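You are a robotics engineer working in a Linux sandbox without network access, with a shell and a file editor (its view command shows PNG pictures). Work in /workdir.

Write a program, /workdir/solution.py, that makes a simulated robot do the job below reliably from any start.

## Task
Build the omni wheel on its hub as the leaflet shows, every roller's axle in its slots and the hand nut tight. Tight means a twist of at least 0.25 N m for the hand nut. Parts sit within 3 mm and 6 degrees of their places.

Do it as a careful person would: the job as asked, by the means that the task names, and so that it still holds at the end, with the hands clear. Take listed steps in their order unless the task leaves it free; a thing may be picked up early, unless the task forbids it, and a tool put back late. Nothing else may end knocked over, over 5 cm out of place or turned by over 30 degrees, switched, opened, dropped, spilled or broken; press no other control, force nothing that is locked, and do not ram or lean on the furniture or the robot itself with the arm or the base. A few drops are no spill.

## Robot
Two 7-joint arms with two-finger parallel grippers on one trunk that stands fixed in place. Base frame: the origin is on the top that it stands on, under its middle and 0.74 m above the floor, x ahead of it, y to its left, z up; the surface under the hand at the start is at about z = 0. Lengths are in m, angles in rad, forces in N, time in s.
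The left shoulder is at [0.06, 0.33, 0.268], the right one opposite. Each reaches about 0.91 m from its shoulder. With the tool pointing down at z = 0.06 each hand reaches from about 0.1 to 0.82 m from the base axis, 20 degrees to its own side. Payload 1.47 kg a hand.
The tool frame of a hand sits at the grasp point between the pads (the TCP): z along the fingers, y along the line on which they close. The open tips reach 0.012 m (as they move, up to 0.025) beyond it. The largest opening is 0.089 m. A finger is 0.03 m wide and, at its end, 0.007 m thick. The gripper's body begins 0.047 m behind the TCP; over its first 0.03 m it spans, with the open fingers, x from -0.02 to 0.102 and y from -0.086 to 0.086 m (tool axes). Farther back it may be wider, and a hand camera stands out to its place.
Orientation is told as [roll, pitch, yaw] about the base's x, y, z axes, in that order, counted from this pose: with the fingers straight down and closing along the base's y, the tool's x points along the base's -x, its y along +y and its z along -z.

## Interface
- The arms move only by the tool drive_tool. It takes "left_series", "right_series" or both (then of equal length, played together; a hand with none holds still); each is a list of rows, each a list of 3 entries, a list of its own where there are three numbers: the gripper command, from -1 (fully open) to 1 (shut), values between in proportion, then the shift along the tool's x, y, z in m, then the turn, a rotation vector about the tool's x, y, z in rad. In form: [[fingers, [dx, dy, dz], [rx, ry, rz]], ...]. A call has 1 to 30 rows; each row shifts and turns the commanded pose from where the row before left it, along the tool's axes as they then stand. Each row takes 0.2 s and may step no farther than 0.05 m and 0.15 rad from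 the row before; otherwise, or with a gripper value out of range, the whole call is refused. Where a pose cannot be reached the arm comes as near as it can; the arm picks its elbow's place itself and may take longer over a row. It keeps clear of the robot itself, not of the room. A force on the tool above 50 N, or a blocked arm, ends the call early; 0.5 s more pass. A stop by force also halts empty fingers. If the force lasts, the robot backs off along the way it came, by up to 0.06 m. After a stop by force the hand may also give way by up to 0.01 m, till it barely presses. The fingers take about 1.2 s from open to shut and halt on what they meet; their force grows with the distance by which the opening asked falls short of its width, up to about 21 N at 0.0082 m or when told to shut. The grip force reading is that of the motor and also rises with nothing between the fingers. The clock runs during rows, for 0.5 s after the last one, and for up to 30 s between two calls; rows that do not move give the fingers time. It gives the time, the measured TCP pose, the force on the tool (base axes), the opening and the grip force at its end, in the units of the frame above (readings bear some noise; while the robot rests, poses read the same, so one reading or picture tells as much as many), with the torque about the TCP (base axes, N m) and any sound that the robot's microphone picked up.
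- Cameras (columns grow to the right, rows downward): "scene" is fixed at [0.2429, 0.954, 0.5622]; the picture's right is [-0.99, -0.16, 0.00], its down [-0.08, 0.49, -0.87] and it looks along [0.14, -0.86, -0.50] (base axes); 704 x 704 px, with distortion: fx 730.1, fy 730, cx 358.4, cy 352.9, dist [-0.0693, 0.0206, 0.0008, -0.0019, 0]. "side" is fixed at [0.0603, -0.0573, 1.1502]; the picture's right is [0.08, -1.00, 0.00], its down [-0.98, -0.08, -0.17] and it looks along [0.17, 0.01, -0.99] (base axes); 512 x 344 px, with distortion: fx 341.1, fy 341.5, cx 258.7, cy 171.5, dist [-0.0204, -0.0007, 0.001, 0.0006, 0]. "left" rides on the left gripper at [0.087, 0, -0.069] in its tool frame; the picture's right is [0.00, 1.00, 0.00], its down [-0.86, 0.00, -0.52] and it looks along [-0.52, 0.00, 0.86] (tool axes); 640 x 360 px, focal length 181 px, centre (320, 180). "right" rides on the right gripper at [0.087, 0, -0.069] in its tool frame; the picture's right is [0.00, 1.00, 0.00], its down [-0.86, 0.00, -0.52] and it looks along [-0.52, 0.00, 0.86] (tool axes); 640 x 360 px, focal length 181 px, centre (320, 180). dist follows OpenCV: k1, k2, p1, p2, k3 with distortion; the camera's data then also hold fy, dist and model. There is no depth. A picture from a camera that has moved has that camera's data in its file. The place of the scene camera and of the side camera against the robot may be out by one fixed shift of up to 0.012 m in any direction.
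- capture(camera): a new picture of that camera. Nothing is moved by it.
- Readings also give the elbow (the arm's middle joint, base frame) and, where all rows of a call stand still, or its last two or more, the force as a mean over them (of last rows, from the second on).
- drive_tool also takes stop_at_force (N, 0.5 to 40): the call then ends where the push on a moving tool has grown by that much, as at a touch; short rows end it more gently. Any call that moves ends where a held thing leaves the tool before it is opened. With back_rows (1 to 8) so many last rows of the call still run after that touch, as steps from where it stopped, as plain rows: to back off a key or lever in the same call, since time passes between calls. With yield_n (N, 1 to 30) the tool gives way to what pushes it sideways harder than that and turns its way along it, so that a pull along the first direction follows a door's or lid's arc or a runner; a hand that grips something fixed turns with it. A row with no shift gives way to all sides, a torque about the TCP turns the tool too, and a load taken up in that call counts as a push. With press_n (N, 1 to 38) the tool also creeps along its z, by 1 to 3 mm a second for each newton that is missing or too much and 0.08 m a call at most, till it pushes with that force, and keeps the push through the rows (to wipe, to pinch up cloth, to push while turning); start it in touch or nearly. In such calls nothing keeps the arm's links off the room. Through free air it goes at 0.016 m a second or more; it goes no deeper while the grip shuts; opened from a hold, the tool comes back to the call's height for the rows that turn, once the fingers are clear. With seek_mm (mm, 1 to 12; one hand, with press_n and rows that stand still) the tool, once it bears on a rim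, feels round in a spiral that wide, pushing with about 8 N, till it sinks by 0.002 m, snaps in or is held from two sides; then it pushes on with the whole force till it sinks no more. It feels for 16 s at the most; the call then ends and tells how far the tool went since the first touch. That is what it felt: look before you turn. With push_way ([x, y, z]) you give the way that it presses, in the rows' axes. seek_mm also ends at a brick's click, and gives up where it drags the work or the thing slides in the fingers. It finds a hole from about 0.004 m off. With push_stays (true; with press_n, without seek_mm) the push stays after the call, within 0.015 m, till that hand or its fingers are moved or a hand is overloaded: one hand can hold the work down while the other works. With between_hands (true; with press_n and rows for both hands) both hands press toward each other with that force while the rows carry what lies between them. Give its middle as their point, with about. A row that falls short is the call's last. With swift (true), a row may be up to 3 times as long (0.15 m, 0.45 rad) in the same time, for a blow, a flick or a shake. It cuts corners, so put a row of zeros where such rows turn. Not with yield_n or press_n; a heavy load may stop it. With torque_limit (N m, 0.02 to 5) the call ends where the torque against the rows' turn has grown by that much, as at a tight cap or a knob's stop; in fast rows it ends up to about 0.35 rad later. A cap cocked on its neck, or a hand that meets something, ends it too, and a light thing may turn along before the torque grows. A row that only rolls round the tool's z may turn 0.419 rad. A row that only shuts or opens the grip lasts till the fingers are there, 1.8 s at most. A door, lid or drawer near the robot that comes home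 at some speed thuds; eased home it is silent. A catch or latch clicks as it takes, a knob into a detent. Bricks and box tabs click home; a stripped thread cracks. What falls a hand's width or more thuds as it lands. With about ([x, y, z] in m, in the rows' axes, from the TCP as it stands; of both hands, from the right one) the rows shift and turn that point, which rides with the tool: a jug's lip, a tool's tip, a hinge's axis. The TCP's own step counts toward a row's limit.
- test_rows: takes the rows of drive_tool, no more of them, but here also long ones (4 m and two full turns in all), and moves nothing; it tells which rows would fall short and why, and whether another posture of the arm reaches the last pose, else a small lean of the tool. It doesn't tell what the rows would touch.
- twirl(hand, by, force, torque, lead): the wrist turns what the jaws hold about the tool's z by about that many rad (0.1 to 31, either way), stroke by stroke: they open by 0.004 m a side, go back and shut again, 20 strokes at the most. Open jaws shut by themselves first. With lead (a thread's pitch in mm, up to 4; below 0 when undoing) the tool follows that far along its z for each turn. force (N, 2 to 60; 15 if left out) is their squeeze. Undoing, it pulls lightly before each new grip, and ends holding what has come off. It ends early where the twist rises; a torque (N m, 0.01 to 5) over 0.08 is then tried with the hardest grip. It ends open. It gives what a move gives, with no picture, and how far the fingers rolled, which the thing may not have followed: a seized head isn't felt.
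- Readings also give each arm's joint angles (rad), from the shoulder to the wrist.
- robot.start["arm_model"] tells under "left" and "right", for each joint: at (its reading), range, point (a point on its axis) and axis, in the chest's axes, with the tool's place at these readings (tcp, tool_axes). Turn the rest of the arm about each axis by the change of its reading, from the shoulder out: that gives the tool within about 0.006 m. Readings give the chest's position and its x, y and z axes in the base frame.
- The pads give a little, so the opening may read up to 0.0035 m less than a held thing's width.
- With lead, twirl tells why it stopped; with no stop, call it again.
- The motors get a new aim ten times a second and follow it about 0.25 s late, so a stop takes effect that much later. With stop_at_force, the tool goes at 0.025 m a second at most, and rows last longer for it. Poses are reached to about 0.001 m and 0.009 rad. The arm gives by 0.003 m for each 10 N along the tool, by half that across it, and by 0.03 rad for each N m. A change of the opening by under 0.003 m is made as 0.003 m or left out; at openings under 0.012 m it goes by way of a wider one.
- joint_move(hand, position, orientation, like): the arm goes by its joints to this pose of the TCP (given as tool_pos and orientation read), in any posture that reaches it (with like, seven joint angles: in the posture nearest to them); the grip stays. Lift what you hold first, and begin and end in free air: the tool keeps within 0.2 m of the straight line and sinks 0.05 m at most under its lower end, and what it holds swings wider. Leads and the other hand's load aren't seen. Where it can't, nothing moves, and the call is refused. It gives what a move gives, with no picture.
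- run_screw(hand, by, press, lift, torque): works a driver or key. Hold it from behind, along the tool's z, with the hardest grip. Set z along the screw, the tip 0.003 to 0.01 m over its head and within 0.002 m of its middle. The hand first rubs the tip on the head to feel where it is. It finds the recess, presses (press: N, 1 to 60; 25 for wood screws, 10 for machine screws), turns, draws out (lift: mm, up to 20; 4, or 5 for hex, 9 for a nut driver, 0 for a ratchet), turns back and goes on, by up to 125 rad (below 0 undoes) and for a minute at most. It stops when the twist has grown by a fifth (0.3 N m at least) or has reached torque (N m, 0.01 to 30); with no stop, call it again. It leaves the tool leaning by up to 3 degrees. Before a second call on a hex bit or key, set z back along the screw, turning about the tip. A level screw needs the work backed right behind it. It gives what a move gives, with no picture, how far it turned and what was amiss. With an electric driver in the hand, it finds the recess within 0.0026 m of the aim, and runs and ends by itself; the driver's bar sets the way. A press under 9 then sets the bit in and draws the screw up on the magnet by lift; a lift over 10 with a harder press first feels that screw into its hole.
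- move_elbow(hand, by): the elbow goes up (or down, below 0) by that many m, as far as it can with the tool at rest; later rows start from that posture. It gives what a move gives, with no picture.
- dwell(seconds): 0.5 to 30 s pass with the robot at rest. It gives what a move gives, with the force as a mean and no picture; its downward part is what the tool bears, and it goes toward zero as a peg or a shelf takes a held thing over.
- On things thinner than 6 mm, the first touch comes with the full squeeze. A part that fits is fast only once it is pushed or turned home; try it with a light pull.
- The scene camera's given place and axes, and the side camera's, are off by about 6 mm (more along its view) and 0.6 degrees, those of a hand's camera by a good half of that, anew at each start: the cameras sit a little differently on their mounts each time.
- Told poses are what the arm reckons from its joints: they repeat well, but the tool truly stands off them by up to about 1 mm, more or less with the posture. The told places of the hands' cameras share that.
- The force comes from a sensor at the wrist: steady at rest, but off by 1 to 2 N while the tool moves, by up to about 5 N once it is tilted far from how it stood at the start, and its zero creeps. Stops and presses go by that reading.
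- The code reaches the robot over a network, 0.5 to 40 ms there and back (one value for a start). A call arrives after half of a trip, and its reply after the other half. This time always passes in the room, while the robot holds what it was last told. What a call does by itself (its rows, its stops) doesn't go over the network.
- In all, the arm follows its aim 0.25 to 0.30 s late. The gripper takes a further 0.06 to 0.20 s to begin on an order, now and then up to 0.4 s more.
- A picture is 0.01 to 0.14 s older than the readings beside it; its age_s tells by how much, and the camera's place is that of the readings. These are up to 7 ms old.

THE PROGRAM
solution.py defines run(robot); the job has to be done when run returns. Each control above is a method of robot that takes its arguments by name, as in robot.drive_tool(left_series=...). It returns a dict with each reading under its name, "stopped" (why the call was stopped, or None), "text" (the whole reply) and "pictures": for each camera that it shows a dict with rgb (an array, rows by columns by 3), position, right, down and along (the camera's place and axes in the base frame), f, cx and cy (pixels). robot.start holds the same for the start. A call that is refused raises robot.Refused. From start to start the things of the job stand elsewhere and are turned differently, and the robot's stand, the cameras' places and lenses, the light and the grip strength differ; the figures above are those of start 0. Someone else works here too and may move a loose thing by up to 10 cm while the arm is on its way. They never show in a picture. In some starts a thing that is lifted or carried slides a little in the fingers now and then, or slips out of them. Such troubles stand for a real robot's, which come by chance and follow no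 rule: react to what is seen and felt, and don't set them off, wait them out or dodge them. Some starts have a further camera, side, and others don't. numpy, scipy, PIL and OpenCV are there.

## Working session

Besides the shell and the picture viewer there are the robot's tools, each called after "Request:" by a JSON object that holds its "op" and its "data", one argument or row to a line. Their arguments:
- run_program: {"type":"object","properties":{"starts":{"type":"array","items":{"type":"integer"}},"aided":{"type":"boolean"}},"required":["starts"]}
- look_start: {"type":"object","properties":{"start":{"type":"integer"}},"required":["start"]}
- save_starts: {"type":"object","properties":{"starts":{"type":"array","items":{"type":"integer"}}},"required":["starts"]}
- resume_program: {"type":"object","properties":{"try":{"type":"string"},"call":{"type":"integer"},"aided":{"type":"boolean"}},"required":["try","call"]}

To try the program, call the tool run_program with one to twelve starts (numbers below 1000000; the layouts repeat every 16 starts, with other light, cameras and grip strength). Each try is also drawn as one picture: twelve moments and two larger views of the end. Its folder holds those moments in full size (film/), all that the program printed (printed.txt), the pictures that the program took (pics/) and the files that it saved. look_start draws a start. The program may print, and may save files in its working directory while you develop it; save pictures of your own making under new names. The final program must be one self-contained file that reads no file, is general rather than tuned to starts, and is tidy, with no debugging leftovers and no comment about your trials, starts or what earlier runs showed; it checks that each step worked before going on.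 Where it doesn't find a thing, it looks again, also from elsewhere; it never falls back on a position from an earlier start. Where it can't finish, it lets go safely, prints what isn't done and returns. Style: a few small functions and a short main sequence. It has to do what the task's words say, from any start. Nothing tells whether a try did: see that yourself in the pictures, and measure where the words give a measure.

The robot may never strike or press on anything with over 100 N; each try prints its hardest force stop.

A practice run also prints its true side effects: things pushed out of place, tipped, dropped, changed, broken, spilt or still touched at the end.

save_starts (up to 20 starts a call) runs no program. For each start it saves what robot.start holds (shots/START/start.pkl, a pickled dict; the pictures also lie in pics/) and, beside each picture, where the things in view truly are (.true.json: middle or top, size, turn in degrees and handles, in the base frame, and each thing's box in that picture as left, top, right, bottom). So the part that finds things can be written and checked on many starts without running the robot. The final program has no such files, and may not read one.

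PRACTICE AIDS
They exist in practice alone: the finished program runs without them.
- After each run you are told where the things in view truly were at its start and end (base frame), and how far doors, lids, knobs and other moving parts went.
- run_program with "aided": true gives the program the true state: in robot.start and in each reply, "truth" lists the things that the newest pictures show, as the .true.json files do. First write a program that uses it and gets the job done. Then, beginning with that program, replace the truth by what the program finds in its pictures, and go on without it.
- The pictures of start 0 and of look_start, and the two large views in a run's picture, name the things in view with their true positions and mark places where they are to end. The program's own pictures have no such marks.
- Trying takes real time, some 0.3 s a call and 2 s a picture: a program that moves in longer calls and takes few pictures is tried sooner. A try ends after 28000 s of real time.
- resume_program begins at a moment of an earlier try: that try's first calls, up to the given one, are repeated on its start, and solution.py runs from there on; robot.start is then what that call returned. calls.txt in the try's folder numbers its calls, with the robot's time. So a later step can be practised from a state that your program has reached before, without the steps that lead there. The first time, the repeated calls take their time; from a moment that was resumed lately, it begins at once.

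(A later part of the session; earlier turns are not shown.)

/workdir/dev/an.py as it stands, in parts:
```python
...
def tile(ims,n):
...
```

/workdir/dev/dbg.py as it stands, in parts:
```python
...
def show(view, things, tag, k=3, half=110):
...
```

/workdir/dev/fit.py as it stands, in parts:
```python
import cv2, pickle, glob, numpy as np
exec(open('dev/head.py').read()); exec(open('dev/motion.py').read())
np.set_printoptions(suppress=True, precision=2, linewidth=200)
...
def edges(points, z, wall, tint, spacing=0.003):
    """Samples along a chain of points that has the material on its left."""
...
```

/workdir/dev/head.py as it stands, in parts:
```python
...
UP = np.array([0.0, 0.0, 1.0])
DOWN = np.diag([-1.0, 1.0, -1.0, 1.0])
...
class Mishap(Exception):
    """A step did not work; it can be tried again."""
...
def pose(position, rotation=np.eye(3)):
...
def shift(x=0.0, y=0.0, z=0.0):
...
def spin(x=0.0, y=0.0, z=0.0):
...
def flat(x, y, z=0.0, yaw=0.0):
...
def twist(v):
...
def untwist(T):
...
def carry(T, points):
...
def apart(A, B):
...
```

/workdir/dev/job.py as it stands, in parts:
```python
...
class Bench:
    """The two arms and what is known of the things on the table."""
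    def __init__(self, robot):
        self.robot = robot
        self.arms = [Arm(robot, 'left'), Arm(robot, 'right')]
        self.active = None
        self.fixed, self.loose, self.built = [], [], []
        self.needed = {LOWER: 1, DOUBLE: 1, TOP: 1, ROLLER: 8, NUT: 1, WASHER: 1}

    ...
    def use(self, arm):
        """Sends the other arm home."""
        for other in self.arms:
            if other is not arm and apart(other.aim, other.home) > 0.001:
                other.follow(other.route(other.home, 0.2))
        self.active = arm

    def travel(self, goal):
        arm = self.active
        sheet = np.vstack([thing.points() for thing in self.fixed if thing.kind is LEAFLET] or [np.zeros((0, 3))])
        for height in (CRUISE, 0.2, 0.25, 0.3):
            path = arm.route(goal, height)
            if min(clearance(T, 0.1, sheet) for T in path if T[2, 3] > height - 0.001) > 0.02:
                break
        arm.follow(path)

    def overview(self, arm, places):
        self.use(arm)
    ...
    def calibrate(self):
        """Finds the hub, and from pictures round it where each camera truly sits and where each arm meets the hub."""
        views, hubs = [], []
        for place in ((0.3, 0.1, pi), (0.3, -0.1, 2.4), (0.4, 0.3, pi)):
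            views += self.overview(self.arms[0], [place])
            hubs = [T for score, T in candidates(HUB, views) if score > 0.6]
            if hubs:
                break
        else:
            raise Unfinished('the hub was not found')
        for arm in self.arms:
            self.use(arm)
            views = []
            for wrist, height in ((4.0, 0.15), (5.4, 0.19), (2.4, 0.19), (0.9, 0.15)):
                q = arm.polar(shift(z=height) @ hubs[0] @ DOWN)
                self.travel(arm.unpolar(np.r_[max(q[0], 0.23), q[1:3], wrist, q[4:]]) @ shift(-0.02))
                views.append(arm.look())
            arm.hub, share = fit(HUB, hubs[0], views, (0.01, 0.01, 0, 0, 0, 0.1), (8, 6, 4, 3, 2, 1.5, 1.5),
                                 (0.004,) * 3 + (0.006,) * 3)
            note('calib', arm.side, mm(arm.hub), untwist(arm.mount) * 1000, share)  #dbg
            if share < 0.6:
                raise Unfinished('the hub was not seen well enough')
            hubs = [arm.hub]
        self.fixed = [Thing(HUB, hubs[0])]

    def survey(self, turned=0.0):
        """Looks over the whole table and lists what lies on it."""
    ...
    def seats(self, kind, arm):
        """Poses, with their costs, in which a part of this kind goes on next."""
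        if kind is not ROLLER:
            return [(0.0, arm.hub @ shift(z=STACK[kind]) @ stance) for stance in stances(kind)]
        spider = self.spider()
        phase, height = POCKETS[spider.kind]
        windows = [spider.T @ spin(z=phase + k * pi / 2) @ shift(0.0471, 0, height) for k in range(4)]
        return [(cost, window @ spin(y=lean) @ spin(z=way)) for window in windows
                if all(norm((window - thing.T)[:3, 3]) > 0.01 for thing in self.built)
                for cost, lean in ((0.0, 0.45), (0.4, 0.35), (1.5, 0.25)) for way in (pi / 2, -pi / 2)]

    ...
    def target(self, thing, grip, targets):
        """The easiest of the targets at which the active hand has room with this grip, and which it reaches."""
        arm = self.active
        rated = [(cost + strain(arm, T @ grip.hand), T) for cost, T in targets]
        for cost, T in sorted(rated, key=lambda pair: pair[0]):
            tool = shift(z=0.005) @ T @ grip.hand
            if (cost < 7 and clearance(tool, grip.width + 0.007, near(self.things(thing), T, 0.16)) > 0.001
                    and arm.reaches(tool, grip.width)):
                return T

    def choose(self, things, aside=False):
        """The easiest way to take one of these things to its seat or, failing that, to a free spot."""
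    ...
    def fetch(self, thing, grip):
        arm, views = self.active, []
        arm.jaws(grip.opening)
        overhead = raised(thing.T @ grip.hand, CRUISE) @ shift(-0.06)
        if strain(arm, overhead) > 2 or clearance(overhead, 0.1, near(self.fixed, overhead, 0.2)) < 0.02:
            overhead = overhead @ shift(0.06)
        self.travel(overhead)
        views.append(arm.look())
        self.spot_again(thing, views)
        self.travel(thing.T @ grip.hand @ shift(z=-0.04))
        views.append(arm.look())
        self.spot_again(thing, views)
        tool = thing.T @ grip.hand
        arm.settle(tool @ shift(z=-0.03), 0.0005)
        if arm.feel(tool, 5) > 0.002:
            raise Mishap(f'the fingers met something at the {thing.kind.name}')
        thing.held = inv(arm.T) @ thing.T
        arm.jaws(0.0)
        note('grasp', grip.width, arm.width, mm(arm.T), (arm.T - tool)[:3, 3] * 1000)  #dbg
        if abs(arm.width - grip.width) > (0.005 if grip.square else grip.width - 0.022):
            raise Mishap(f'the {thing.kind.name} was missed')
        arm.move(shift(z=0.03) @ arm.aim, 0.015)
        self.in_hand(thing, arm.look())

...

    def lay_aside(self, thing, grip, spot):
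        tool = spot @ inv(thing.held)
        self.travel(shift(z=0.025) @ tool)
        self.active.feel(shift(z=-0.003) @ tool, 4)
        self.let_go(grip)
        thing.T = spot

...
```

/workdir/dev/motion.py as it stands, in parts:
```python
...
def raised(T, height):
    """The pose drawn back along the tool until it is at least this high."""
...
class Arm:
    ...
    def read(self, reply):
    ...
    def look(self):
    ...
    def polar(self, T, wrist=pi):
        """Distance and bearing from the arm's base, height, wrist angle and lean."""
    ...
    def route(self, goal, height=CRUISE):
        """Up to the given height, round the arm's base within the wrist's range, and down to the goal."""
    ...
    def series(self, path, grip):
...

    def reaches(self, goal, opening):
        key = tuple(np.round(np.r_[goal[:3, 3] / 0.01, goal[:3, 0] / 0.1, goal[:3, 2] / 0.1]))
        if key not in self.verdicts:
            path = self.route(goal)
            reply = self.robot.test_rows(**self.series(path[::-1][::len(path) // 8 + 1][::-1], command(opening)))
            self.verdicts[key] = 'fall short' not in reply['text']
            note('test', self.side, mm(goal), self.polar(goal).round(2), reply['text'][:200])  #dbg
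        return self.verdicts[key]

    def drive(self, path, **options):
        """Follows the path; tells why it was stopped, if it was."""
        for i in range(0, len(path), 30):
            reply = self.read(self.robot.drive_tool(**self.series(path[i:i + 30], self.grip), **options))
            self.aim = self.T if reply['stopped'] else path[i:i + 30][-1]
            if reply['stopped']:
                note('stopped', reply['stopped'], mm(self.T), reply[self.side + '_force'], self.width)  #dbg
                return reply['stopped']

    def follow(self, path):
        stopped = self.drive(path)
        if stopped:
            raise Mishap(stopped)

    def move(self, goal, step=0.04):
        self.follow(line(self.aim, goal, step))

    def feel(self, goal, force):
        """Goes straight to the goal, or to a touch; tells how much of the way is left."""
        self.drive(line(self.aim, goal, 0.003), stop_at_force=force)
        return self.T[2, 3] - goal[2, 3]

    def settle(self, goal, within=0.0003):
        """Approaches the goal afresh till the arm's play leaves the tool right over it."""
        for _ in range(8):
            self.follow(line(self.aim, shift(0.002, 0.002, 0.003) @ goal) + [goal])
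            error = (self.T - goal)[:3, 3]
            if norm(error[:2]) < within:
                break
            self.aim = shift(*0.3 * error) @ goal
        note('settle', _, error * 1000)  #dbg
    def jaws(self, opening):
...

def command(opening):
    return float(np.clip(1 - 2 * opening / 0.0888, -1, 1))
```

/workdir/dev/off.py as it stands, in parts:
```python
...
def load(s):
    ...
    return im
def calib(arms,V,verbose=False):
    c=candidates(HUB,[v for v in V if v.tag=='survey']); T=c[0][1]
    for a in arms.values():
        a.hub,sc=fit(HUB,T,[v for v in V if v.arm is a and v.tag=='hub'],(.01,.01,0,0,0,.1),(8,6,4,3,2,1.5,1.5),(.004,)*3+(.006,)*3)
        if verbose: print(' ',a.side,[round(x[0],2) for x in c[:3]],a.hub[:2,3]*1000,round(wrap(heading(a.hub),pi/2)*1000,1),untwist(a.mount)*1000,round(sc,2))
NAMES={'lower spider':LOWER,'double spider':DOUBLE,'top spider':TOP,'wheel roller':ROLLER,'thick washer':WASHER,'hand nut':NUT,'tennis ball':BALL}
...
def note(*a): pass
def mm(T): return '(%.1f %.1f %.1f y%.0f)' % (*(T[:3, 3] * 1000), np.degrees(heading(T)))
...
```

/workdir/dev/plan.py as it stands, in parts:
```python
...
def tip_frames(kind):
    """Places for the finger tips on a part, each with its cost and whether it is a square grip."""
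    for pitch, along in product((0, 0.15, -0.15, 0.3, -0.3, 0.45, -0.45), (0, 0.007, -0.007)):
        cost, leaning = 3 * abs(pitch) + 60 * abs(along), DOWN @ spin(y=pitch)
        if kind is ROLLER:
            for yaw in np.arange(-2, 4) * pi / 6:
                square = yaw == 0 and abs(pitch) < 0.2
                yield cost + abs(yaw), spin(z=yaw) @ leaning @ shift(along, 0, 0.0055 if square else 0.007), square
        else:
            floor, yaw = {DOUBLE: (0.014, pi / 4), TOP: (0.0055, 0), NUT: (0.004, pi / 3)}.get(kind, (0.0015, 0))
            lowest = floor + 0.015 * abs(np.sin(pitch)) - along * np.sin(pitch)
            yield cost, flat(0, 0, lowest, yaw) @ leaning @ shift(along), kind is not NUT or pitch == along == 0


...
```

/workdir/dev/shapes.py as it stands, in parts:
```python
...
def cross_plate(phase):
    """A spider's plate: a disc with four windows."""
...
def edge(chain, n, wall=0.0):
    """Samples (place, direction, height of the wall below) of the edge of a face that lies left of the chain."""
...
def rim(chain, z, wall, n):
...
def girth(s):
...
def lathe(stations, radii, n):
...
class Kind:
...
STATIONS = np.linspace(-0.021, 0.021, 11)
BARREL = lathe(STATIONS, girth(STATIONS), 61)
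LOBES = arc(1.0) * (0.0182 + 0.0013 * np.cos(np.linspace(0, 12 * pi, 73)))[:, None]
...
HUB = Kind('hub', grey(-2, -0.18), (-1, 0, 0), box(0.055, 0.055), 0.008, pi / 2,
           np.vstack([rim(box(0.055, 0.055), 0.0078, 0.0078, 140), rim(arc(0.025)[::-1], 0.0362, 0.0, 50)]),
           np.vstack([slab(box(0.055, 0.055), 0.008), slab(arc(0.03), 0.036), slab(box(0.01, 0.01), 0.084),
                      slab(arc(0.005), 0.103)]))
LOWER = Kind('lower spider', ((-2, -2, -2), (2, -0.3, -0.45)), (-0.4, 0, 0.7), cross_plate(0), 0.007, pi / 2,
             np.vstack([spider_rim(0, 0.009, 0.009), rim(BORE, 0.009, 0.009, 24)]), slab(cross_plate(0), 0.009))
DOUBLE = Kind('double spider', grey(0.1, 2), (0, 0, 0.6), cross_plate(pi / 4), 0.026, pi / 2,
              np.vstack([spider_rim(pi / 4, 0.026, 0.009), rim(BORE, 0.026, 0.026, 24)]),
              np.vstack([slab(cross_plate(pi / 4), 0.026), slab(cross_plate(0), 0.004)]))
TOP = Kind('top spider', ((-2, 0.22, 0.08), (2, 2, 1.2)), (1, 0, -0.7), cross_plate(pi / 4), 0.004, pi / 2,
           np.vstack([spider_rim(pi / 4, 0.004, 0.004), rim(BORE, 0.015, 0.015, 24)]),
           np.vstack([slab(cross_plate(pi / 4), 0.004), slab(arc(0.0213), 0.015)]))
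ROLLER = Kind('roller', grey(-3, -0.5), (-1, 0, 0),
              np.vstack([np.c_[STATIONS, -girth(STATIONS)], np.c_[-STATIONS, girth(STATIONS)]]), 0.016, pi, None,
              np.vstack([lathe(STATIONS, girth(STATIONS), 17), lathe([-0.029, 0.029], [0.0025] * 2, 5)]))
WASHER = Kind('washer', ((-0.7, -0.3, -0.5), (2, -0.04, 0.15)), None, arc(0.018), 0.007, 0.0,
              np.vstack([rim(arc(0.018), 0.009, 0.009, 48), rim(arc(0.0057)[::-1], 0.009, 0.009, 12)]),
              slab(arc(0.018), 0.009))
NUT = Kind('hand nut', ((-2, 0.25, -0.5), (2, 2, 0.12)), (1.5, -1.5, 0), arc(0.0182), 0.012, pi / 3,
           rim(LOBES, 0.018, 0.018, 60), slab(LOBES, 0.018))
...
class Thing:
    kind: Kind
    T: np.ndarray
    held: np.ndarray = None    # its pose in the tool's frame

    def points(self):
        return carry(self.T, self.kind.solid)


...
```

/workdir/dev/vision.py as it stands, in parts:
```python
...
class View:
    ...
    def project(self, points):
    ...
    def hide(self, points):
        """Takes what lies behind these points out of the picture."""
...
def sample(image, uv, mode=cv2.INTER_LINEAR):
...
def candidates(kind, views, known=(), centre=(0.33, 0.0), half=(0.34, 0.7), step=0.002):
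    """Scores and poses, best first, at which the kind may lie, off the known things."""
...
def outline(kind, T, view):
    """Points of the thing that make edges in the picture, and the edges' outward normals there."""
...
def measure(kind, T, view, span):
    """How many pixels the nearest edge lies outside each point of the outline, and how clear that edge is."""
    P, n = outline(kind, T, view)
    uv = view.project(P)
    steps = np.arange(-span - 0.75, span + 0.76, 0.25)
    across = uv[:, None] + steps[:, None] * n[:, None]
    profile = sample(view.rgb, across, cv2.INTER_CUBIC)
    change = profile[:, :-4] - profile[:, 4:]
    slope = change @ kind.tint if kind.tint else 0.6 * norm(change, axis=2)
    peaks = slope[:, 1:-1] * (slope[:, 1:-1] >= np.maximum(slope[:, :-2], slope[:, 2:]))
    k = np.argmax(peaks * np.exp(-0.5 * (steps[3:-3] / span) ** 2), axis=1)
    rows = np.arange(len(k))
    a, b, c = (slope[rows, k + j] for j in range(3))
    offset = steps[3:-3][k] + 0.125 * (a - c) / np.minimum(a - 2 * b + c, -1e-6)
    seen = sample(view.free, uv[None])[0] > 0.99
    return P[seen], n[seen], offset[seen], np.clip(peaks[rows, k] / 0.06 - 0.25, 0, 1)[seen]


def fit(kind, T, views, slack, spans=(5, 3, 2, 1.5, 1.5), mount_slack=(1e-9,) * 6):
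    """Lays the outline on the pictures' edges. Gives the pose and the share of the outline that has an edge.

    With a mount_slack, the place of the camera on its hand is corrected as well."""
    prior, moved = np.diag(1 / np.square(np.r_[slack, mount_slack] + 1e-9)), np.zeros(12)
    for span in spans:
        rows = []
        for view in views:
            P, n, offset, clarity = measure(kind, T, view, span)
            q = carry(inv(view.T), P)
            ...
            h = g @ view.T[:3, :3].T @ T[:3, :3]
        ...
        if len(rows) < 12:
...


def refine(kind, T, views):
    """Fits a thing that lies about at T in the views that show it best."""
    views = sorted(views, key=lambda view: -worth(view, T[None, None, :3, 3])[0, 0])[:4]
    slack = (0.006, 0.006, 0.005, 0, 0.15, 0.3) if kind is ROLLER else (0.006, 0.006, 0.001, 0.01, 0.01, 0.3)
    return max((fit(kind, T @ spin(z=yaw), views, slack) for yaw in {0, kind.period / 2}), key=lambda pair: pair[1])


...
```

```bash
cd /workdir; python - <<'EOF'
v=open('dev/vision.py').read()
old=v[v.index('def fit('):v.index('def refine(')]
new='''def misfits(kind, T, view, span):
    """For each edge point its offset, its clarity, and how it moves with the thing and with the camera."""
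    P, n, offset, clarity = measure(kind, T, view, span)
    q = carry(inv(view.T), P)
    g = view.f / q[:, 2:] * np.c_[n, -np.sum(n * q[:, :2], axis=1) / q[:, 2]]
    h = g @ view.T[:3, :3].T @ T[:3, :3] * (kind is not FINGERS)
    return np.c_[offset, clarity, h, np.cross(carry(inv(T), P), h), -g, -np.cross(q, g)]


def fit(kind, T, views, slack, spans=(5, 3, 2, 1.5, 1.5), calibrating=False):
    """Lays the outline on the pictures' edges. Gives the pose and the share of the outline that has an edge.

    When calibrating, the camera's place on its hand is corrected as well, with the help of the open fingers."""
    prior, moved = np.diag(1 / np.square(np.r_[slack, np.full(6, 0.003 * calibrating)] + 1e-9)), np.zeros(12)
    for span in spans:
        rows = [misfits(kind, T, view, span) for view in views]
        rows += [misfits(FINGERS, view.tool, view, span) for view in views if calibrating]
        rows, step = np.vstack(rows), np.zeros(12)
        if len(rows) < 12:
            return T, 0.0
        offset, clarity, J = rows[:, 0], rows[:, 1], rows[:, 2:]
        for _ in range(6):
            weighted = J.T * 4 * clarity / (1 + ((offset - J @ step) / (0.3 * span)) ** 2)
            step = np.linalg.solve(weighted @ J + prior, weighted @ offset - prior @ moved)
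        moved += step
        T = T @ twist(step[:6])
        views[0].arm.mount = views[0].arm.mount @ twist(step[6:])
    return T, np.mean(clarity * (abs(offset - J @ step) < 0.8))


'''
v=v.replace(old,new).replace("    seen = sample(view.free, uv[None])[0] > 0.99\n","    seen = (sample(view.free, uv[None])[0] > 0.99) | (kind is FINGERS)\n")
open('dev/vision.py','w').write(v)
s=open('dev/shapes.py').read()
s=s.replace("WOOD = ","FINGERS = Kind('fingers', None, (-0.35,) * 3, None, 0.0, 0.0, None, None)\nWOOD = ")
open('dev/shapes.py','w').write(s)
o=open('dev/off.py').read()
o=o.replace("def calib(arms,V,verbose=False):","def calib(arms,V,verbose=False,spans=(8,6,4,3,2,1.5,1.5)):").replace("(8,6,4,3,2,1.5,1.5),(.004,)*3+(.006,)*3)","spans,True)")
open('dev/off.py','w').write(o)
EOF
cat > dev/fing.py <<'EOF'
exec(open('/workdir/dev/off.py').read())
def finger(p):
    yo,xt,yi,xi=p; xo=.015; zt=.0112; zi=.0112
    E=[edge([(xo,yo,zt-.017),(xo,yo,zt-.003)],8),edge([(xt,yo-.0012,zt),(xt,yo-.004,zt)],4),edge([(.011,yi,zi),(-.012,yi,zi)],10),edge([(xi,yi,zi-.002),(xi,yi,zi-.02)],8)]
    E=np.vstack(E); return np.vstack([E,E*(1,-1,1,-1,1,-1,1)])
idx=np.tile(np.repeat(np.arange(4),[8,4,10,8]),2)
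p=np.array([.0520,.0141,.0451,-.0155])
data=[load(s) for s in range(16,32)]
H=[]
for arms,V,tr in data: H.append(candidates(HUB,[v for v in V if v.tag=='survey'])[0][1])
for it in range(3):
    FINGERS.rim=finger(p); D=[]; M=[]; res=[]
    for (arms,V,tr),T in zip(data,H):
        for a in arms.values():
            a.mount=np.eye(4); W=[v for v in V if v.arm is a and v.tag=='hub']
            a.hub,sc=fit(HUB,T,W,(.01,.01,0,0,0,.1),(8,6,4,3,2,1.5,1.5),True)
            O=[]
            for v in W:
                P,n,o,c=measure(FINGERS,v.tool,v,2); O.append(np.where(c>.9,o,np.nan))
            o=np.nanmedian(O,0); res.append(o); t=[x for x in tr if 'hub' in x['name']][0]
            D.append([np.nanmedian(o[(idx==k)]) for k in range(4)]+list(untwist(a.mount)*1000)+list((a.hub[:2,3]-t['centre'][:2])*1000)+[sc])
    D=np.array(D); print(p*1000,'\n',np.nanmean(D,0),'\n',np.nanstd(D,0), D[:,-1].min())
    v=W[0]; P0,n=outline(FINGERS,v.tool,v); u0=v.project(P0); J=[]
    for k in range(4):
        FINGERS.rim=finger(p+1e-4*np.eye(4)[k]); d=np.sum((v.project(outline(FINGERS,v.tool,v)[0])-u0)*n,1)/1e-4; J.append([d[idx==j].mean() for j in range(4)])
    p=p+np.linalg.solve(np.array(J).T,np.nanmean(D,0)[:4])
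print(np.nanmean(res,0))
EOF
python dev/fing.py 2>&1 | grep -v Warn
```

```text
[ 52.   14.1  45.1 -15.5] 
 [ 0.02  0.03  0.03  0.1   0.37  0.06  0.18  0.06 -0.44 -0.26 -0.06  0.2   0.85] 
 [0.17 0.24 0.14 0.16 1.96 1.5  3.54 4.   2.71 2.84 0.45 0.45 0.03] 0.7732252591649691
[ 52.01  14.12  45.08 -15.59] 
 [-0.01  0.01  0.02  0.02  0.37  0.08  0.21  0.16 -0.44 -0.24 -0.06  0.2   0.85] 
 [0.15 0.23 0.13 0.16 1.97 1.49 3.54 4.02 2.7  2.85 0.45 0.45 0.03] 0.7693035057336092
[ 52.01  14.13  45.07 -15.59] 
 [-0.01  0.    0.02  0.01  0.37  0.08  0.22  0.2  -0.43 -0.24 -0.06  0.2   0.85] 
 [0.15 0.23 0.13 0.16 1.96 1.49 3.54 4.01 2.72 2.82 0.45 0.46 0.03] 0.7713848597904046
[ 0.04  0.08  0.    0.03  0.01 -0.   -0.01 -0.02  0.01  0.01  0.04  0.02  0.09  0.06  0.04  0.04  0.02  0.02  0.01 -0.04 -0.04 -0.02 -0.02 -0.02 -0.02 -0.    0.02 -0.02 -0.02 -0.02  0.02 -0.03 -0.02
  0.02 -0.03 -0.01 -0.02 -0.06 -0.01 -0.02 -0.06 -0.01  0.05  0.06  0.04  0.04  0.01  0.02 -0.01 -0.01 -0.   -0.    0.    0.    0.05  0.04  0.04  0.04  0.01  0.02]
```

```bash
cd /workdir; python - <<'EOF'
s=open('dev/shapes.py').read()
s=s.replace("FINGERS = Kind('fingers', None, (-0.35,) * 3, None, 0.0, 0.0, None, None)","FINGERS = Kind('open fingers', None, (-0.35,) * 3, None, 0.0, 0.0,\n               np.vstack([FINGER, FINGER * (1, -1, 1, -1, 1, -1, 1)]), None)")
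s=s.replace("SHEET = ","""FINGER = np.vstack([edge([(0.015, 0.052, -0.0058), (0.015, 0.052, 0.0082)], 8),
                    edge([(0.0141, 0.0508, 0.0112), (0.0141, 0.048, 0.0112)], 4),
                    edge([(0.011, 0.0451, 0.0112), (-0.012, 0.0451, 0.0112)], 10),
                    edge([(-0.0156, 0.0451, 0.0092), (-0.0156, 0.0451, -0.0088)], 8)])
SHEET = """)
open('dev/shapes.py','w').write(s)
EOF
cat > dev/roll.py <<'EOF'
exec(open('/workdir/dev/off.py').read())
data=[load(s) for s in range(16,32)]
R=[]
for arms,V,tr in data:
    calib(arms,V)
    for t in tr:
        if 'roller' in t['name'] and t['tilt']==0 and t['centre'][2]<.0146:
            T=flat(*t['centre'][:2],.0145,np.radians(t['yaw']+90))
            W=[v for v in V if norm(v.T[:3,3]-T[:3,3])<.3 and sample(v.free,v.project(T[None,None,:3,3]))[0,0]>.99]
            if len(W)>1: R.append((T,W))
print(t, len(R), {tuple(t['size']) for a,V,tr in data for t in tr if 'roller' in t['name']})
for L,Rr,r0 in ((.021,.0616,.0145),(.022,.0616,.0145),(.022,.0616,.0147),(.0225,.0616,.0147)):
    st=np.linspace(-L,L,11); BARREL=lathe(st,np.sqrt(Rr**2-st**2)-Rr+r0,61); A=[]; Z=[]
    for T0,W in R:
        T,sh=fit(ROLLER,T0,W,(.003,.003,0,0,0,.1))
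        if sh<.8: continue
        for v in W:
            P,n,o,c=measure(ROLLER,T,v,2); q=carry(inv(T),P); d=carry(inv(v.T),P)[:,2]
            A.append(np.c_[abs(q[:,0]),np.hypot(q[:,1],q[:,2]),o,c,o*d/v.f,q[:,2]])
        T2,_=fit(ROLLER,T,W,(.003,.003,.01,0,.1,.1)); T3,_=fit(ROLLER,T,W[:1],(.003,.003,.01,0,.0,.1)); Z.append((T2[2,3],T3[2,3],*(T[:2,3]-T0[:2,3])))
    A=np.vstack(A); A=A[A[:,3]>.9]; print(L,Rr,r0,len(Z),np.mean(Z,0)*1000,np.std(Z,0)*1000)
    for lo,hi in ((0,.005),(.005,.01),(.01,.015),(.015,L-.001),(L-.001,L+.001)):
        m=(A[:,0]>=lo)&(A[:,0]<hi); print('   ',lo,m.sum(),'px',np.median(A[m,2]).round(2),'upper',np.median(A[m&(A[:,5]>0),2]).round(2),'lower',np.median(A[m&(A[:,5]<0),2]).round(2),'mm',(np.median(A[m,4])*1000).round(2))
EOF
python dev/roll.py 2>&1 | grep -v Warn
```

```text
{'name': 'small green dish', 'centre': [0.196, 0.411, 0.01], 'size': [0.095, 0.095, 0.02], 'yaw': -108.0, 'tilt': 0, 'foot_top_z': [0.0, 0.02]} 41 {(0.029, 0.058, 0.029)}
0.021 0.0616 0.0145 26 [15.82 17.95 -0.26  0.07] [0.61 1.63 0.41 0.53]
    0 1643 px 0.24 upper 0.24 lower 0.22 mm 0.3
    0.005 1633 px 0.23 upper 0.24 lower 0.21 mm 0.29
    0.01 1663 px 0.22 upper 0.25 lower 0.18 mm 0.28
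    0.015 1666 px 0.21 upper 0.23 lower 0.18 mm 0.26
    0.02 4166 px 0.17 upper 0.21 lower 0.11 mm 0.22
0.022 0.0616 0.0145 30 [15.35 16.27 -0.22  0.12] [0.59 2.04 0.44 0.48]
    0 1862 px 0.24 upper 0.25 lower 0.23 mm 0.31
    0.005 1840 px 0.25 upper 0.26 lower 0.24 mm 0.31
    0.01 1852 px 0.23 upper 0.24 lower 0.21 mm 0.28
    0.015 2307 px 0.21 upper 0.22 lower 0.18 mm 0.27
    0.020999999999999998 4552 px -0.3 upper -0.24 lower -0.42 mm -0.37
0.022 0.0616 0.0147 32 [14.95 14.45 -0.21  0.1 ] [0.57 1.67 0.43 0.44]
    0 1969 px 0.09 upper 0.11 lower 0.07 mm 0.12
    0.005 1936 px 0.1 upper 0.12 lower 0.08 mm 0.13
    0.01 1978 px 0.09 upper 0.1 lower 0.06 mm 0.11
    0.015 2447 px 0.07 upper 0.1 lower 0.04 mm 0.09
    0.020999999999999998 4918 px -0.36 upper -0.29 lower -0.5 mm -0.44
0.0225 0.0616 0.0147 23 [14.98 14.34 -0.33  0.07] [0.56 1.93 0.46 0.56]
    0 1479 px 0.1 upper 0.11 lower 0.08 mm 0.12
    0.005 1454 px 0.09 upper 0.1 lower 0.08 mm 0.11
    0.01 1476 px 0.09 upper 0.12 lower 0.06 mm 0.12
    0.015 1944 px 0.07 upper 0.1 lower 0.03 mm 0.09
    0.0215 3535 px -0.6 upper -0.51 lower -0.75 mm -0.77
```

```bash
cd /workdir; python - <<'EOF'
s=open('dev/shapes.py').read()
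s=s.replace("BARREL = lathe(STATIONS, girth(STATIONS), 61)","BARREL = lathe(STATIONS * 1.01, girth(STATIONS) + 0.00025, 61)")
open('dev/shapes.py','w').write(s)
EOF
cat > dev/spid.py <<'EOF'
exec(open('/workdir/dev/off.py').read())
data=[load(s) for s in range(16,32)]
R={}
for arms,V,tr in data:
    calib(arms,V)
    for t in tr:
        K=NAMES.get(t['name'])
        if K in (LOWER,DOUBLE,TOP,WASHER,NUT):
            if t['tilt'] or abs(t['foot_top_z'][0])>.0006: print('odd',t); continue
            T=flat(*t['centre'][:2],0,np.radians(t['yaw']))
            W=[v for v in V if norm(v.T[:3,3]-T[:3,3])<.33 and sample(v.free,v.project(T[None,None,:3,3]))[0,0]>.99]
            if len(W)>1: R.setdefault(K,[]).append((T,W,t['size']))
def stats(K,tint):
    K.tint=tint; A=[]; Z=[]; S=[]
    for T0,W,size in R[K]:
        T,sh=max((fit(K,T0@spin(z=y),W,(.002,.002,0,0,0,.1)) for y in (0,K.period/2)),key=lambda p:p[1]); S.append(sh)
        for v in W:
            P,n,o,c=measure(K,T,v,2); q=carry(inv(T),P); d=carry(inv(v.T),P)[:,2]
            wall=np.sum((v.project(P-.001*UP)-v.project(P))*n,1)
            A.append(np.c_[np.hypot(q[:,0],q[:,1]),q[:,2],o,c,wall])
        T2,_=fit(K,T,W,(.003,.003,.01,0,0,.1)); T3,_=fit(K,T,W[:1],(.003,.003,.01,0,.0,.1)); Z.append((T2[2,3],T3[2,3],*(T[:2,3]-T0[:2,3])))
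    A=np.vstack(A); print(K.name,size,tint,len(Z),'share',np.mean(S).round(2),np.mean(Z,0)*1000,np.std(Z,0)*1000)
    top=np.isin(A[:,1].round(4),K.rim[:,2].round(4)); r=A[:,0]
    for nm,mr in ((('bore',r<.016),('inner',(r>.016)&(r<.0368)),('side',(r>.0368)&(r<.0605)),('arc',r>.0605)) if K in (LOWER,DOUBLE,TOP) else (('hole',r<.01),('out',r>.01))):
        out=[]
        for n2,m2 in (('away',top&(A[:,4]<0)),('facing',top&(A[:,4]>0)),('foot',~top)):
            m=mr&m2; g=m&(A[:,3]>.9)
            if g.sum()>5: out.append('%s n=%d clear %.2f med %.2f mad %.2f'%(n2,m.sum(),g.sum()/m.sum(),np.median(A[g,2]),np.median(abs(A[g,2]-np.median(A[g,2])))))
        print('   ',nm,' | '.join(out))
if __name__=='__main__':
  for K,tints in ((LOWER,[(-.4,0,.7),(-1,0,1)]),(DOUBLE,[(0,0,.6)]),(TOP,[(1,0,-.7),(1,0,-1)]),(WASHER,[None]),(NUT,[(1.5,-1.5,0)])):
    for t in tints: stats(K,t)
EOF
python dev/spid.py 2>&1 | grep -v Warn
```

```text
lower spider [0.111, 0.111, 0.009] (-0.4, 0, 0.7) 15 share 0.66 [ 0.51 -1.19 -0.15  0.07] [0.7  3.73 0.53 0.77]
    bore away n=852 clear 1.00 med 0.03 mad 0.30 | facing n=608 clear 1.00 med 0.06 mad 0.24 | foot n=547 clear 0.02 med 0.62 mad 0.16
    inner away n=2298 clear 1.00 med -0.07 mad 0.42 | facing n=965 clear 1.00 med -0.00 mad 0.22 | foot n=881 clear 0.01 med -0.15 mad 0.94
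    side away n=1588 clear 0.98 med 0.00 mad 0.43 | facing n=1207 clear 0.97 med 0.00 mad 0.26 | foot n=1085 clear 0.06 med 0.62 mad 0.37
    arc away n=2552 clear 0.93 med 0.21 mad 0.58 | facing n=907 clear 0.97 med -0.17 mad 0.32 | foot n=676 clear 0.05 med 0.65 mad 0.16
lower spider [0.111, 0.111, 0.009] (-1, 0, 1) 15 share 0.79 [ 0.04 -0.89  0.08 -0.04] [0.51 1.7  0.53 0.71]
    bore away n=853 clear 1.00 med 0.13 mad 0.24 | facing n=611 clear 1.00 med 0.05 mad 0.26 | foot n=548 clear 0.18 med 0.01 mad 0.60
    inner away n=2297 clear 1.00 med -0.03 mad 0.30 | facing n=963 clear 1.00 med -0.05 mad 0.24 | foot n=879 clear 0.25 med 0.12 mad 0.48
    side away n=1589 clear 1.00 med 0.05 mad 0.29 | facing n=1211 clear 0.97 med 0.00 mad 0.29 | foot n=1087 clear 0.35 med 0.13 mad 0.50
    arc away n=2553 clear 0.98 med 0.02 mad 0.38 | facing n=909 clear 0.98 med -0.14 mad 0.32 | foot n=673 clear 0.28 med 0.18 mad 0.38
double spider [0.121, 0.121, 0.026] (0, 0, 0.6) 7 share 0.86 [ 0.06 -0.07 -0.03  0.56] [0.21 0.52 0.66 0.69]
    bore away n=333 clear 1.00 med 0.14 mad 0.23 | facing n=301 clear 1.00 med 0.23 mad 0.25 | foot n=336 clear 0.09 med 0.88 mad 0.72
    inner away n=840 clear 0.92 med 0.06 mad 0.23 | facing n=526 clear 1.00 med 0.05 mad 0.29 | foot n=449 clear 0.88 med -0.09 mad 0.20
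    side away n=592 clear 0.92 med 0.04 mad 0.24 | facing n=392 clear 1.00 med 0.09 mad 0.24 | foot n=364 clear 0.68 med -0.12 mad 0.23
    arc away n=854 clear 0.98 med -0.03 mad 0.24 | facing n=415 clear 0.98 med 0.00 mad 0.26 | foot n=341 clear 0.83 med -0.15 mad 0.18
Traceback (most recent call last):
  File "/workdir/dev/spid.py", line 32, in <module>
    for t in tints: stats(K,t)
                    ~~~~~^^^^^
  File "/workdir/dev/spid.py", line 15, in stats
    for T0,W,size in R[K]:
                     ~^^^
KeyError: Kind(name='top spider', colour=((-2, 0.22, 0.08), (2, 2, 1.2)), tint=(1, 0, -0.7), footprint=array([[ 0.04,  0.  ],
       [ 0.  ,  0.04],
       [ 0.02,  0.06],
       [ 0.02,  0.06],
       [ 0.02,  0.06],
       [ 0.01,  0.06],
       [ 0.01,  0.06],
       [ 0.01,  0.06],
       [ 0.  ,  0.06],
       [ 0.  ,  0.06],
       [-0.  ,  0.06],
       [-0.  ,  0.06],
       [-0.01,  0.06],
       [-0.01,  0.06],
       [-0.01,  0.06],
       [-0.02,  0.06],
       [-0.02,  0.06],
       [-0.02,  0.06],
       [-0.  ,  0.04],
       [-0.04,  0.  ],
       [-0.06,  0.02],
       [-0.06,  0.02],
       [-0.06,  0.02],
       [-0.06,  0.01],
       [-0.06,  0.01],
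       [-0.06,  0.01],
       [-0.06,  0.  ],
       [-0.06,  0.  ],
       [-0.06, -0.  ],
       [-0.06, -0.  ],
       [-0.06, -0.01],
       [-0.06, -0.01],
       [-0.06, -0.01],
       [-0.06, -0.02],
       [-0.06, -0.02],
       [-0.06, -0.02],
       [-0.04, -0.  ],
       [-0.  , -0.04],
       [-0.02, -0.06],
       [-0.02, -0.06],
       [-0.02, -0.06],
       [-0.01, -0.06],
       [-0.01, -0.06],
       [-0.01, -0.06],
       [-0.  , -0.06],
       [-0.  , -0.06],
       [ 0.  , -0.06],
       [ 0.  , -0.06],
       [ 0.01, -0.06],
       [ 0.01, -0.06],
       [ 0.01, -0.06],
       [ 0.02, -0.06],
       [ 0.02, -0.06],
       [ 0.02, -0.06],
       [ 0.  , -0.04],
       [ 0.04, -0.  ],
       [ 0.06, -0.02],
       [ 0.06, -0.02],
       [ 0.06, -0.02],
       [ 0.06, -0.01],
       [ 0.06, -0.01],
       [ 0.06, -0.01],
       [ 0.06, -0.  ],
       [ 0.06, -0.  ],
       [ 0.06,  0.  ],
       [ 0.06,  0.  ],
       [ 0.06,  0.01],
       [ 0.06,  0.01],
       [ 0.06,  0.01],
       [ 0.06,  0.02],
       [ 0.06,  0.02],
       [ 0.06,  0.02],
       [ 0.04,  0.  ]]), level=0.004, period=1.5707963267948966, rim=array([[ 0.04,  0.01,  0.  , ...,  0.71,  0.  ,  0.  ],
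       [ 0.03,  0.01,  0.  , ...,  0.71,  0.  ,  0.  ],
       [ 0.03,  0.01,  0.  , ...,  0.71,  0.  ,  0.  ],
       ...,
       [ 0.01, -0.  ,  0.01, ..., -1.  ,  0.  ,  0.01],
       [ 0.01, -0.01,  0.01, ..., -1.  ,  0.  ,  0.01],
       [ 0.01, -0.01,  0.01, ..., -1.  ,  0.  ,  0.01]], shape=(204, 7)), solid=array([[-0.06, -0.02,  0.  ],
       [-0.06, -0.02,  0.  ],
       [-0.06, -0.01,  0.  ],
       ...,
       [ 0.02, -0.01,  0.01],
       [ 0.02, -0.  ,  0.01],
       [ 0.02, -0.  ,  0.01]], shape=(633, 3)))
```

```bash
cd /workdir; python - <<'EOF'
s=open('dev/shapes.py').read()
s=s.replace("(-0.4, 0, 0.7), cross_plate(0)","(-1, 0, 1), cross_plate(0)")
s=s.replace("    held: np.ndarray = None    # its pose in the tool's frame\n","")
open('dev/shapes.py','w').write(s)

v=open('dev/vision.py').read()
v=v.replace('''def misfits(kind, T, view, span):
    """For each edge point its offset, its clarity, and how it moves with the thing and with the camera."""''','''def misfits(kind, T, frame, view, span):
    """For each edge point its offset, its clarity, and how it moves with the frame and with the camera."""''')
v=v.replace("h = g @ view.T[:3, :3].T @ T[:3, :3] * (kind is not FINGERS)","h = g @ view.T[:3, :3].T @ frame[:3, :3] * (kind is not FINGERS)").replace("np.cross(carry(inv(T), P), h), -g","np.cross(carry(inv(frame), P), h), -g")
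v=v.replace('''def fit(kind, T, views, slack, spans=(5, 3, 2, 1.5, 1.5), calibrating=False):
    """Lays the outline on the pictures' edges. Gives the pose and the share of the outline that has an edge.

    When calibrating,''','''def fit(kind, T, views, slack, axes=None, spans=(5, 3, 2, 1.5, 1.5), calibrating=False):
    """Lays the outline on the pictures' edges. Gives the pose and the share of the outline that has an edge.

    The slack tells how far the thing may be shifted along and turned about its own axes, or the given ones.
    When calibrating,''')
v=v.replace('''        rows = [misfits(kind, T, view, span) for view in views]
        rows += [misfits(FINGERS, view.tool, view, span) for view in views if calibrating]
''','''        frame = T if axes is None else pose(T[:3, 3], axes[:3, :3])
        rows = [misfits(kind, T, frame, view, span) for view in views]
        rows += [misfits(FINGERS, view.tool, frame, view, span) for view in views if calibrating]
''').replace("        T = T @ twist(step[:6])\n","        T = frame @ twist(step[:6]) @ inv(frame) @ T\n")
v=v.replace("else (0.006, 0.006, 0.001, 0.01, 0.01, 0.3)","else (0.006, 0.006, 0.0002, 0.003, 0.003, 0.3)")
open('dev/vision.py','w').write(v)
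o=open('dev/off.py').read()
o=o.replace("spans,True)","None,spans,True)")
open('dev/off.py','w').write(o)

m=open('dev/motion.py').read()
old=m[m.index("    def reaches("):m.index("    def follow(")]
new='''    def reaches(self, goal, opening):
        key = landmark(goal)
        if key not in self.verdicts:
            path = self.route(goal)
            text = self.robot.test_rows(**self.series(path[::-1][::len(path) // 8 + 1][::-1], command(opening)))['text']
            self.verdicts[key] = 'fall short' not in text or 'another posture' in text
            note('test', self.side, mm(goal), self.polar(goal).round(2), text[:200])  #dbg
        return self.verdicts[key]

    def arrive(self, reply, goal):
        """Takes note of a move's end; tells why it fell short of the goal, if it did."""
        self.read(reply)
        trouble = reply['stopped'] or next((key for key in reply if 'out of reach' in key), None)
        self.aim = self.T if trouble else goal
        if trouble: note('stopped', trouble[:110], mm(self.T), reply[self.side + '_force'], self.width)  #dbg
        return trouble

    def drive(self, path, **options):
        for i in range(0, len(path), 30):
            rows = path[i:i + 30]
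            trouble = self.arrive(self.robot.drive_tool(**self.series(rows, self.grip), **options), rows[-1])
            if trouble:
                return trouble

    def swing(self, goal):
        """Goes to the goal by the joints, into a posture with the elbow up."""
        q = self.polar(goal)
        angles = Rotation.from_matrix((goal @ DOWN)[:3, :3]).as_euler('xyz')
        try:
            trouble = self.arrive(self.robot.joint_move(
                hand=self.side, position=goal[:3, 3].tolist(), orientation=angles.tolist(),
                like=[-self.sign * q[1], -0.2, 0.0, 2.0, 0.0, 1.3, q[3] - pi]), goal)
        except self.robot.Refused:
            note('swing refused', mm(goal), q)  #dbg
            trouble = self.drive(self.route(goal, goal[2, 3]))
        if trouble:
            raise Mishap(trouble)

'''
m=m.replace(old,new)
m=m.replace('''def command(opening):''','''def landmark(T):
    return tuple(np.round(np.r_[T[:3, 3] / 0.01, T[:3, 0] / 0.1, T[:3, 2] / 0.1]))


def command(opening):''')
open('dev/motion.py','w').write(m)

p=open('dev/plan.py').read()
p=p.replace('''            for yaw in np.arange(-2, 4) * pi / 6:
                square = yaw == 0 and abs(pitch) < 0.2
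                yield cost + abs(yaw), spin(z=yaw) @ leaning @ shift(along, 0, 0.0055 if square else 0.007), square
''','''            for yaw, extra in ((pi / 2, 0), (0, 0), (pi / 6, 0.5), (-pi / 6, 0.5), (pi / 3, 1), (-pi / 3, 1)):
                yield cost + extra, spin(z=yaw) @ leaning @ shift(along, 0, 0.006), yaw == pi / 2 and pitch == 0
''')
open('dev/plan.py','w').write(p)

j=open('dev/job.py').read()
j=j.replace('''            if other is not arm and apart(other.aim, other.home) > 0.001:
                other.follow(other.route(other.home, 0.2))
''','''            if other is not arm and apart(other.aim, other.home) > 0.001:
                self.active = other
                self.travel(other.home)
''')
j=j.replace('''                break
        arm.follow(path)
''','''                break
        if self.held is not None or apart(arm.aim, goal) + 0.1 * norm((arm.aim - goal)[:3, 0]) < 0.1:
            return arm.follow(path)
        arm.move(raised(arm.aim, height + 0.03))
        arm.swing(raised(goal, height + 0.03))
        arm.move(goal)
''')
j=j.replace("        self.active = None\n","        self.active, self.held = None, None\n")
j=j.replace('''(0.01, 0.01, 0, 0, 0, 0.1), (8, 6, 4, 3, 2, 1.5, 1.5),
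                                 (0.004,) * 3 + (0.006,) * 3)''','''(0.01, 0.01, 0, 0, 0, 0.1), spans=(8, 6, 4, 3, 2, 1.5, 1.5),
                                 calibrating=True)''')
j=j.replace('''        return [(cost, window @ spin(y=lean) @ spin(z=way)) for window in windows
                if all(norm((window - thing.T)[:3, 3]) > 0.01 for thing in self.built)
                for cost, lean in ((0.0, 0.45), (0.4, 0.35), (1.5, 0.25)) for way in (pi / 2, -pi / 2)]''','''        return [(cost, window @ spin(z=way)) for window in windows for cost, way in ((0.0, pi / 2), (1.5, -pi / 2))
                if all(norm((window - thing.T)[:3, 3]) > 0.01 for thing in self.built)]''')
j=j.replace("tool = shift(z=0.005) @ T @ grip.hand","tool = shift(z=0.01) @ T @ grip.hand")
j=j.replace("thing.held","self.held")
old=j[j.index("        self.held = inv(arm.T) @ thing.T"):j.index("    def lay_aside(")]
new='''        self.held = inv(arm.T) @ thing.T
        self.held[1, 3] = inv(grip.hand)[1, 3]
        arm.jaws(0.0)
        note('grasp', grip.width, arm.width, mm(arm.T), (arm.T - tool)[:3, 3] * 1000)  #dbg
        if abs(arm.width - grip.width) > (0.005 if grip.square else grip.width - 0.022):
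            raise Mishap(f'the {thing.kind.name} was missed')
        arm.move(shift(z=0.03) @ arm.aim, 0.015)
        self.in_hand(thing, arm.look())

    def in_hand(self, thing, view):
        arm = self.active
        T, share = fit(thing.kind, arm.T @ self.held, [view], (0.001, 0.001, 0.002, 0.03, 0.05, 0.02), arm.T)
        note('in hand', (inv(arm.T) @ T - self.held)[:3, 3] * 1000, untwist(inv(arm.T) @ T @ inv(self.held))[3:] * 1000, round(share, 2), arm.width)  #dbg
        show(view, [(thing.kind, T)], 'held')  #dbg
        return inv(arm.T) @ T

    def let_go(self, grip):
        arm = self.active
        arm.jaws(max(grip.width, arm.width) + 0.007)
        self.held = None
        arm.move(arm.aim @ shift(z=-0.03), 0.015)

'''
j=j.replace(old,new)
open('dev/job.py','w').write(j)
EOF
cat > dev/x1.py <<'EOF'

def run(robot):
    b = Bench(robot); b.use(None); b.calibrate(); b.survey()
    def truth(name, T):
        r = robot.capture(camera=b.active.side)
        return [(t['centre'], t['yaw'], t['tilt']) for t in r['truth'] if name in t['name'] and norm(np.subtract(t['centre'], T[:3, 3])) < 0.03]
    thing, grip, seat, final = b.choose([t for t in b.loose if t.kind is LOWER]); b.fetch(thing, grip); arm = b.active
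    rise = 0.108 - seat[2, 3]
    b.travel(shift(z=rise) @ seat @ inv(b.held)); held = b.in_hand(thing, arm.look())
    tool = seat @ inv(b.held); arm.settle(shift(z=rise) @ tool)
    print('left', arm.feel(shift(z=-0.003) @ tool, 6), (arm.T - tool)[:3, 3] * 1000)
    b.let_go(grip); b.loose.remove(thing); b.built.append(Thing(LOWER, seat)); print(truth('lower', seat))
    for off in ((0, 0), (0.001, 0), (0.0016, 0), (0, 0.002)):
        while True:
            thing, grip, seat, final = b.choose([t for t in b.loose if t.kind is ROLLER]); b.fetch(thing, grip); arm = b.active
            if final: break
            b.lay_aside(thing, grip, seat)
        b.travel(shift(z=0.025) @ seat @ inv(b.held)); view = arm.look(); held = b.in_hand(thing, view)
        spider = b.spider()
        for other in b.built[1:]: view.hide(other.points())
        view.hide(carry(arm.T @ held, ROLLER.solid)); P = b.fixed[0].points(); view.hide(np.vstack([P[P[:, 2] > .05], P[(P[:, 2] > .05) & (P[:, 2] < .09)] - (0, 0, .039)]))
        T, share = fit(spider.kind, spider.T, [view], (0.001, 0.001, 0.0003, 0.0, 0.0, 0.03))
        note('spider', untwist(inv(spider.T) @ T) * 1000, share); show(view, [(spider.kind, T)], 'spider')
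        seat = T @ inv(spider.T) @ seat
        tool = seat @ shift(off[0], off[1]) @ inv(b.held); arm.settle(shift(z=0.025) @ tool)
        left = arm.feel(shift(z=0.006) @ tool, 4); print('left', left, untwist(inv(tool) @ arm.T) * 1000)
        show(arm.look(), [(ROLLER, arm.T @ b.held)], 'low')
        b.let_go(grip); show(arm.look(), [(ROLLER, seat)], 'check')
        print('OFF', off, mm(seat), truth('roller', seat), truth('lower', spider.T), truth('hub', shift(z=.026) @ spider.T))
        b.loose.remove(thing); b.built.append(Thing(ROLLER, seat))
    b.travel(raised(arm.aim, 0.15) @ shift(-0.11)); show(arm.look(), [(LOWER, spider.T)], 'check')
EOF
dev/build.sh x1.py
```

```text
931 ../solution.py
```

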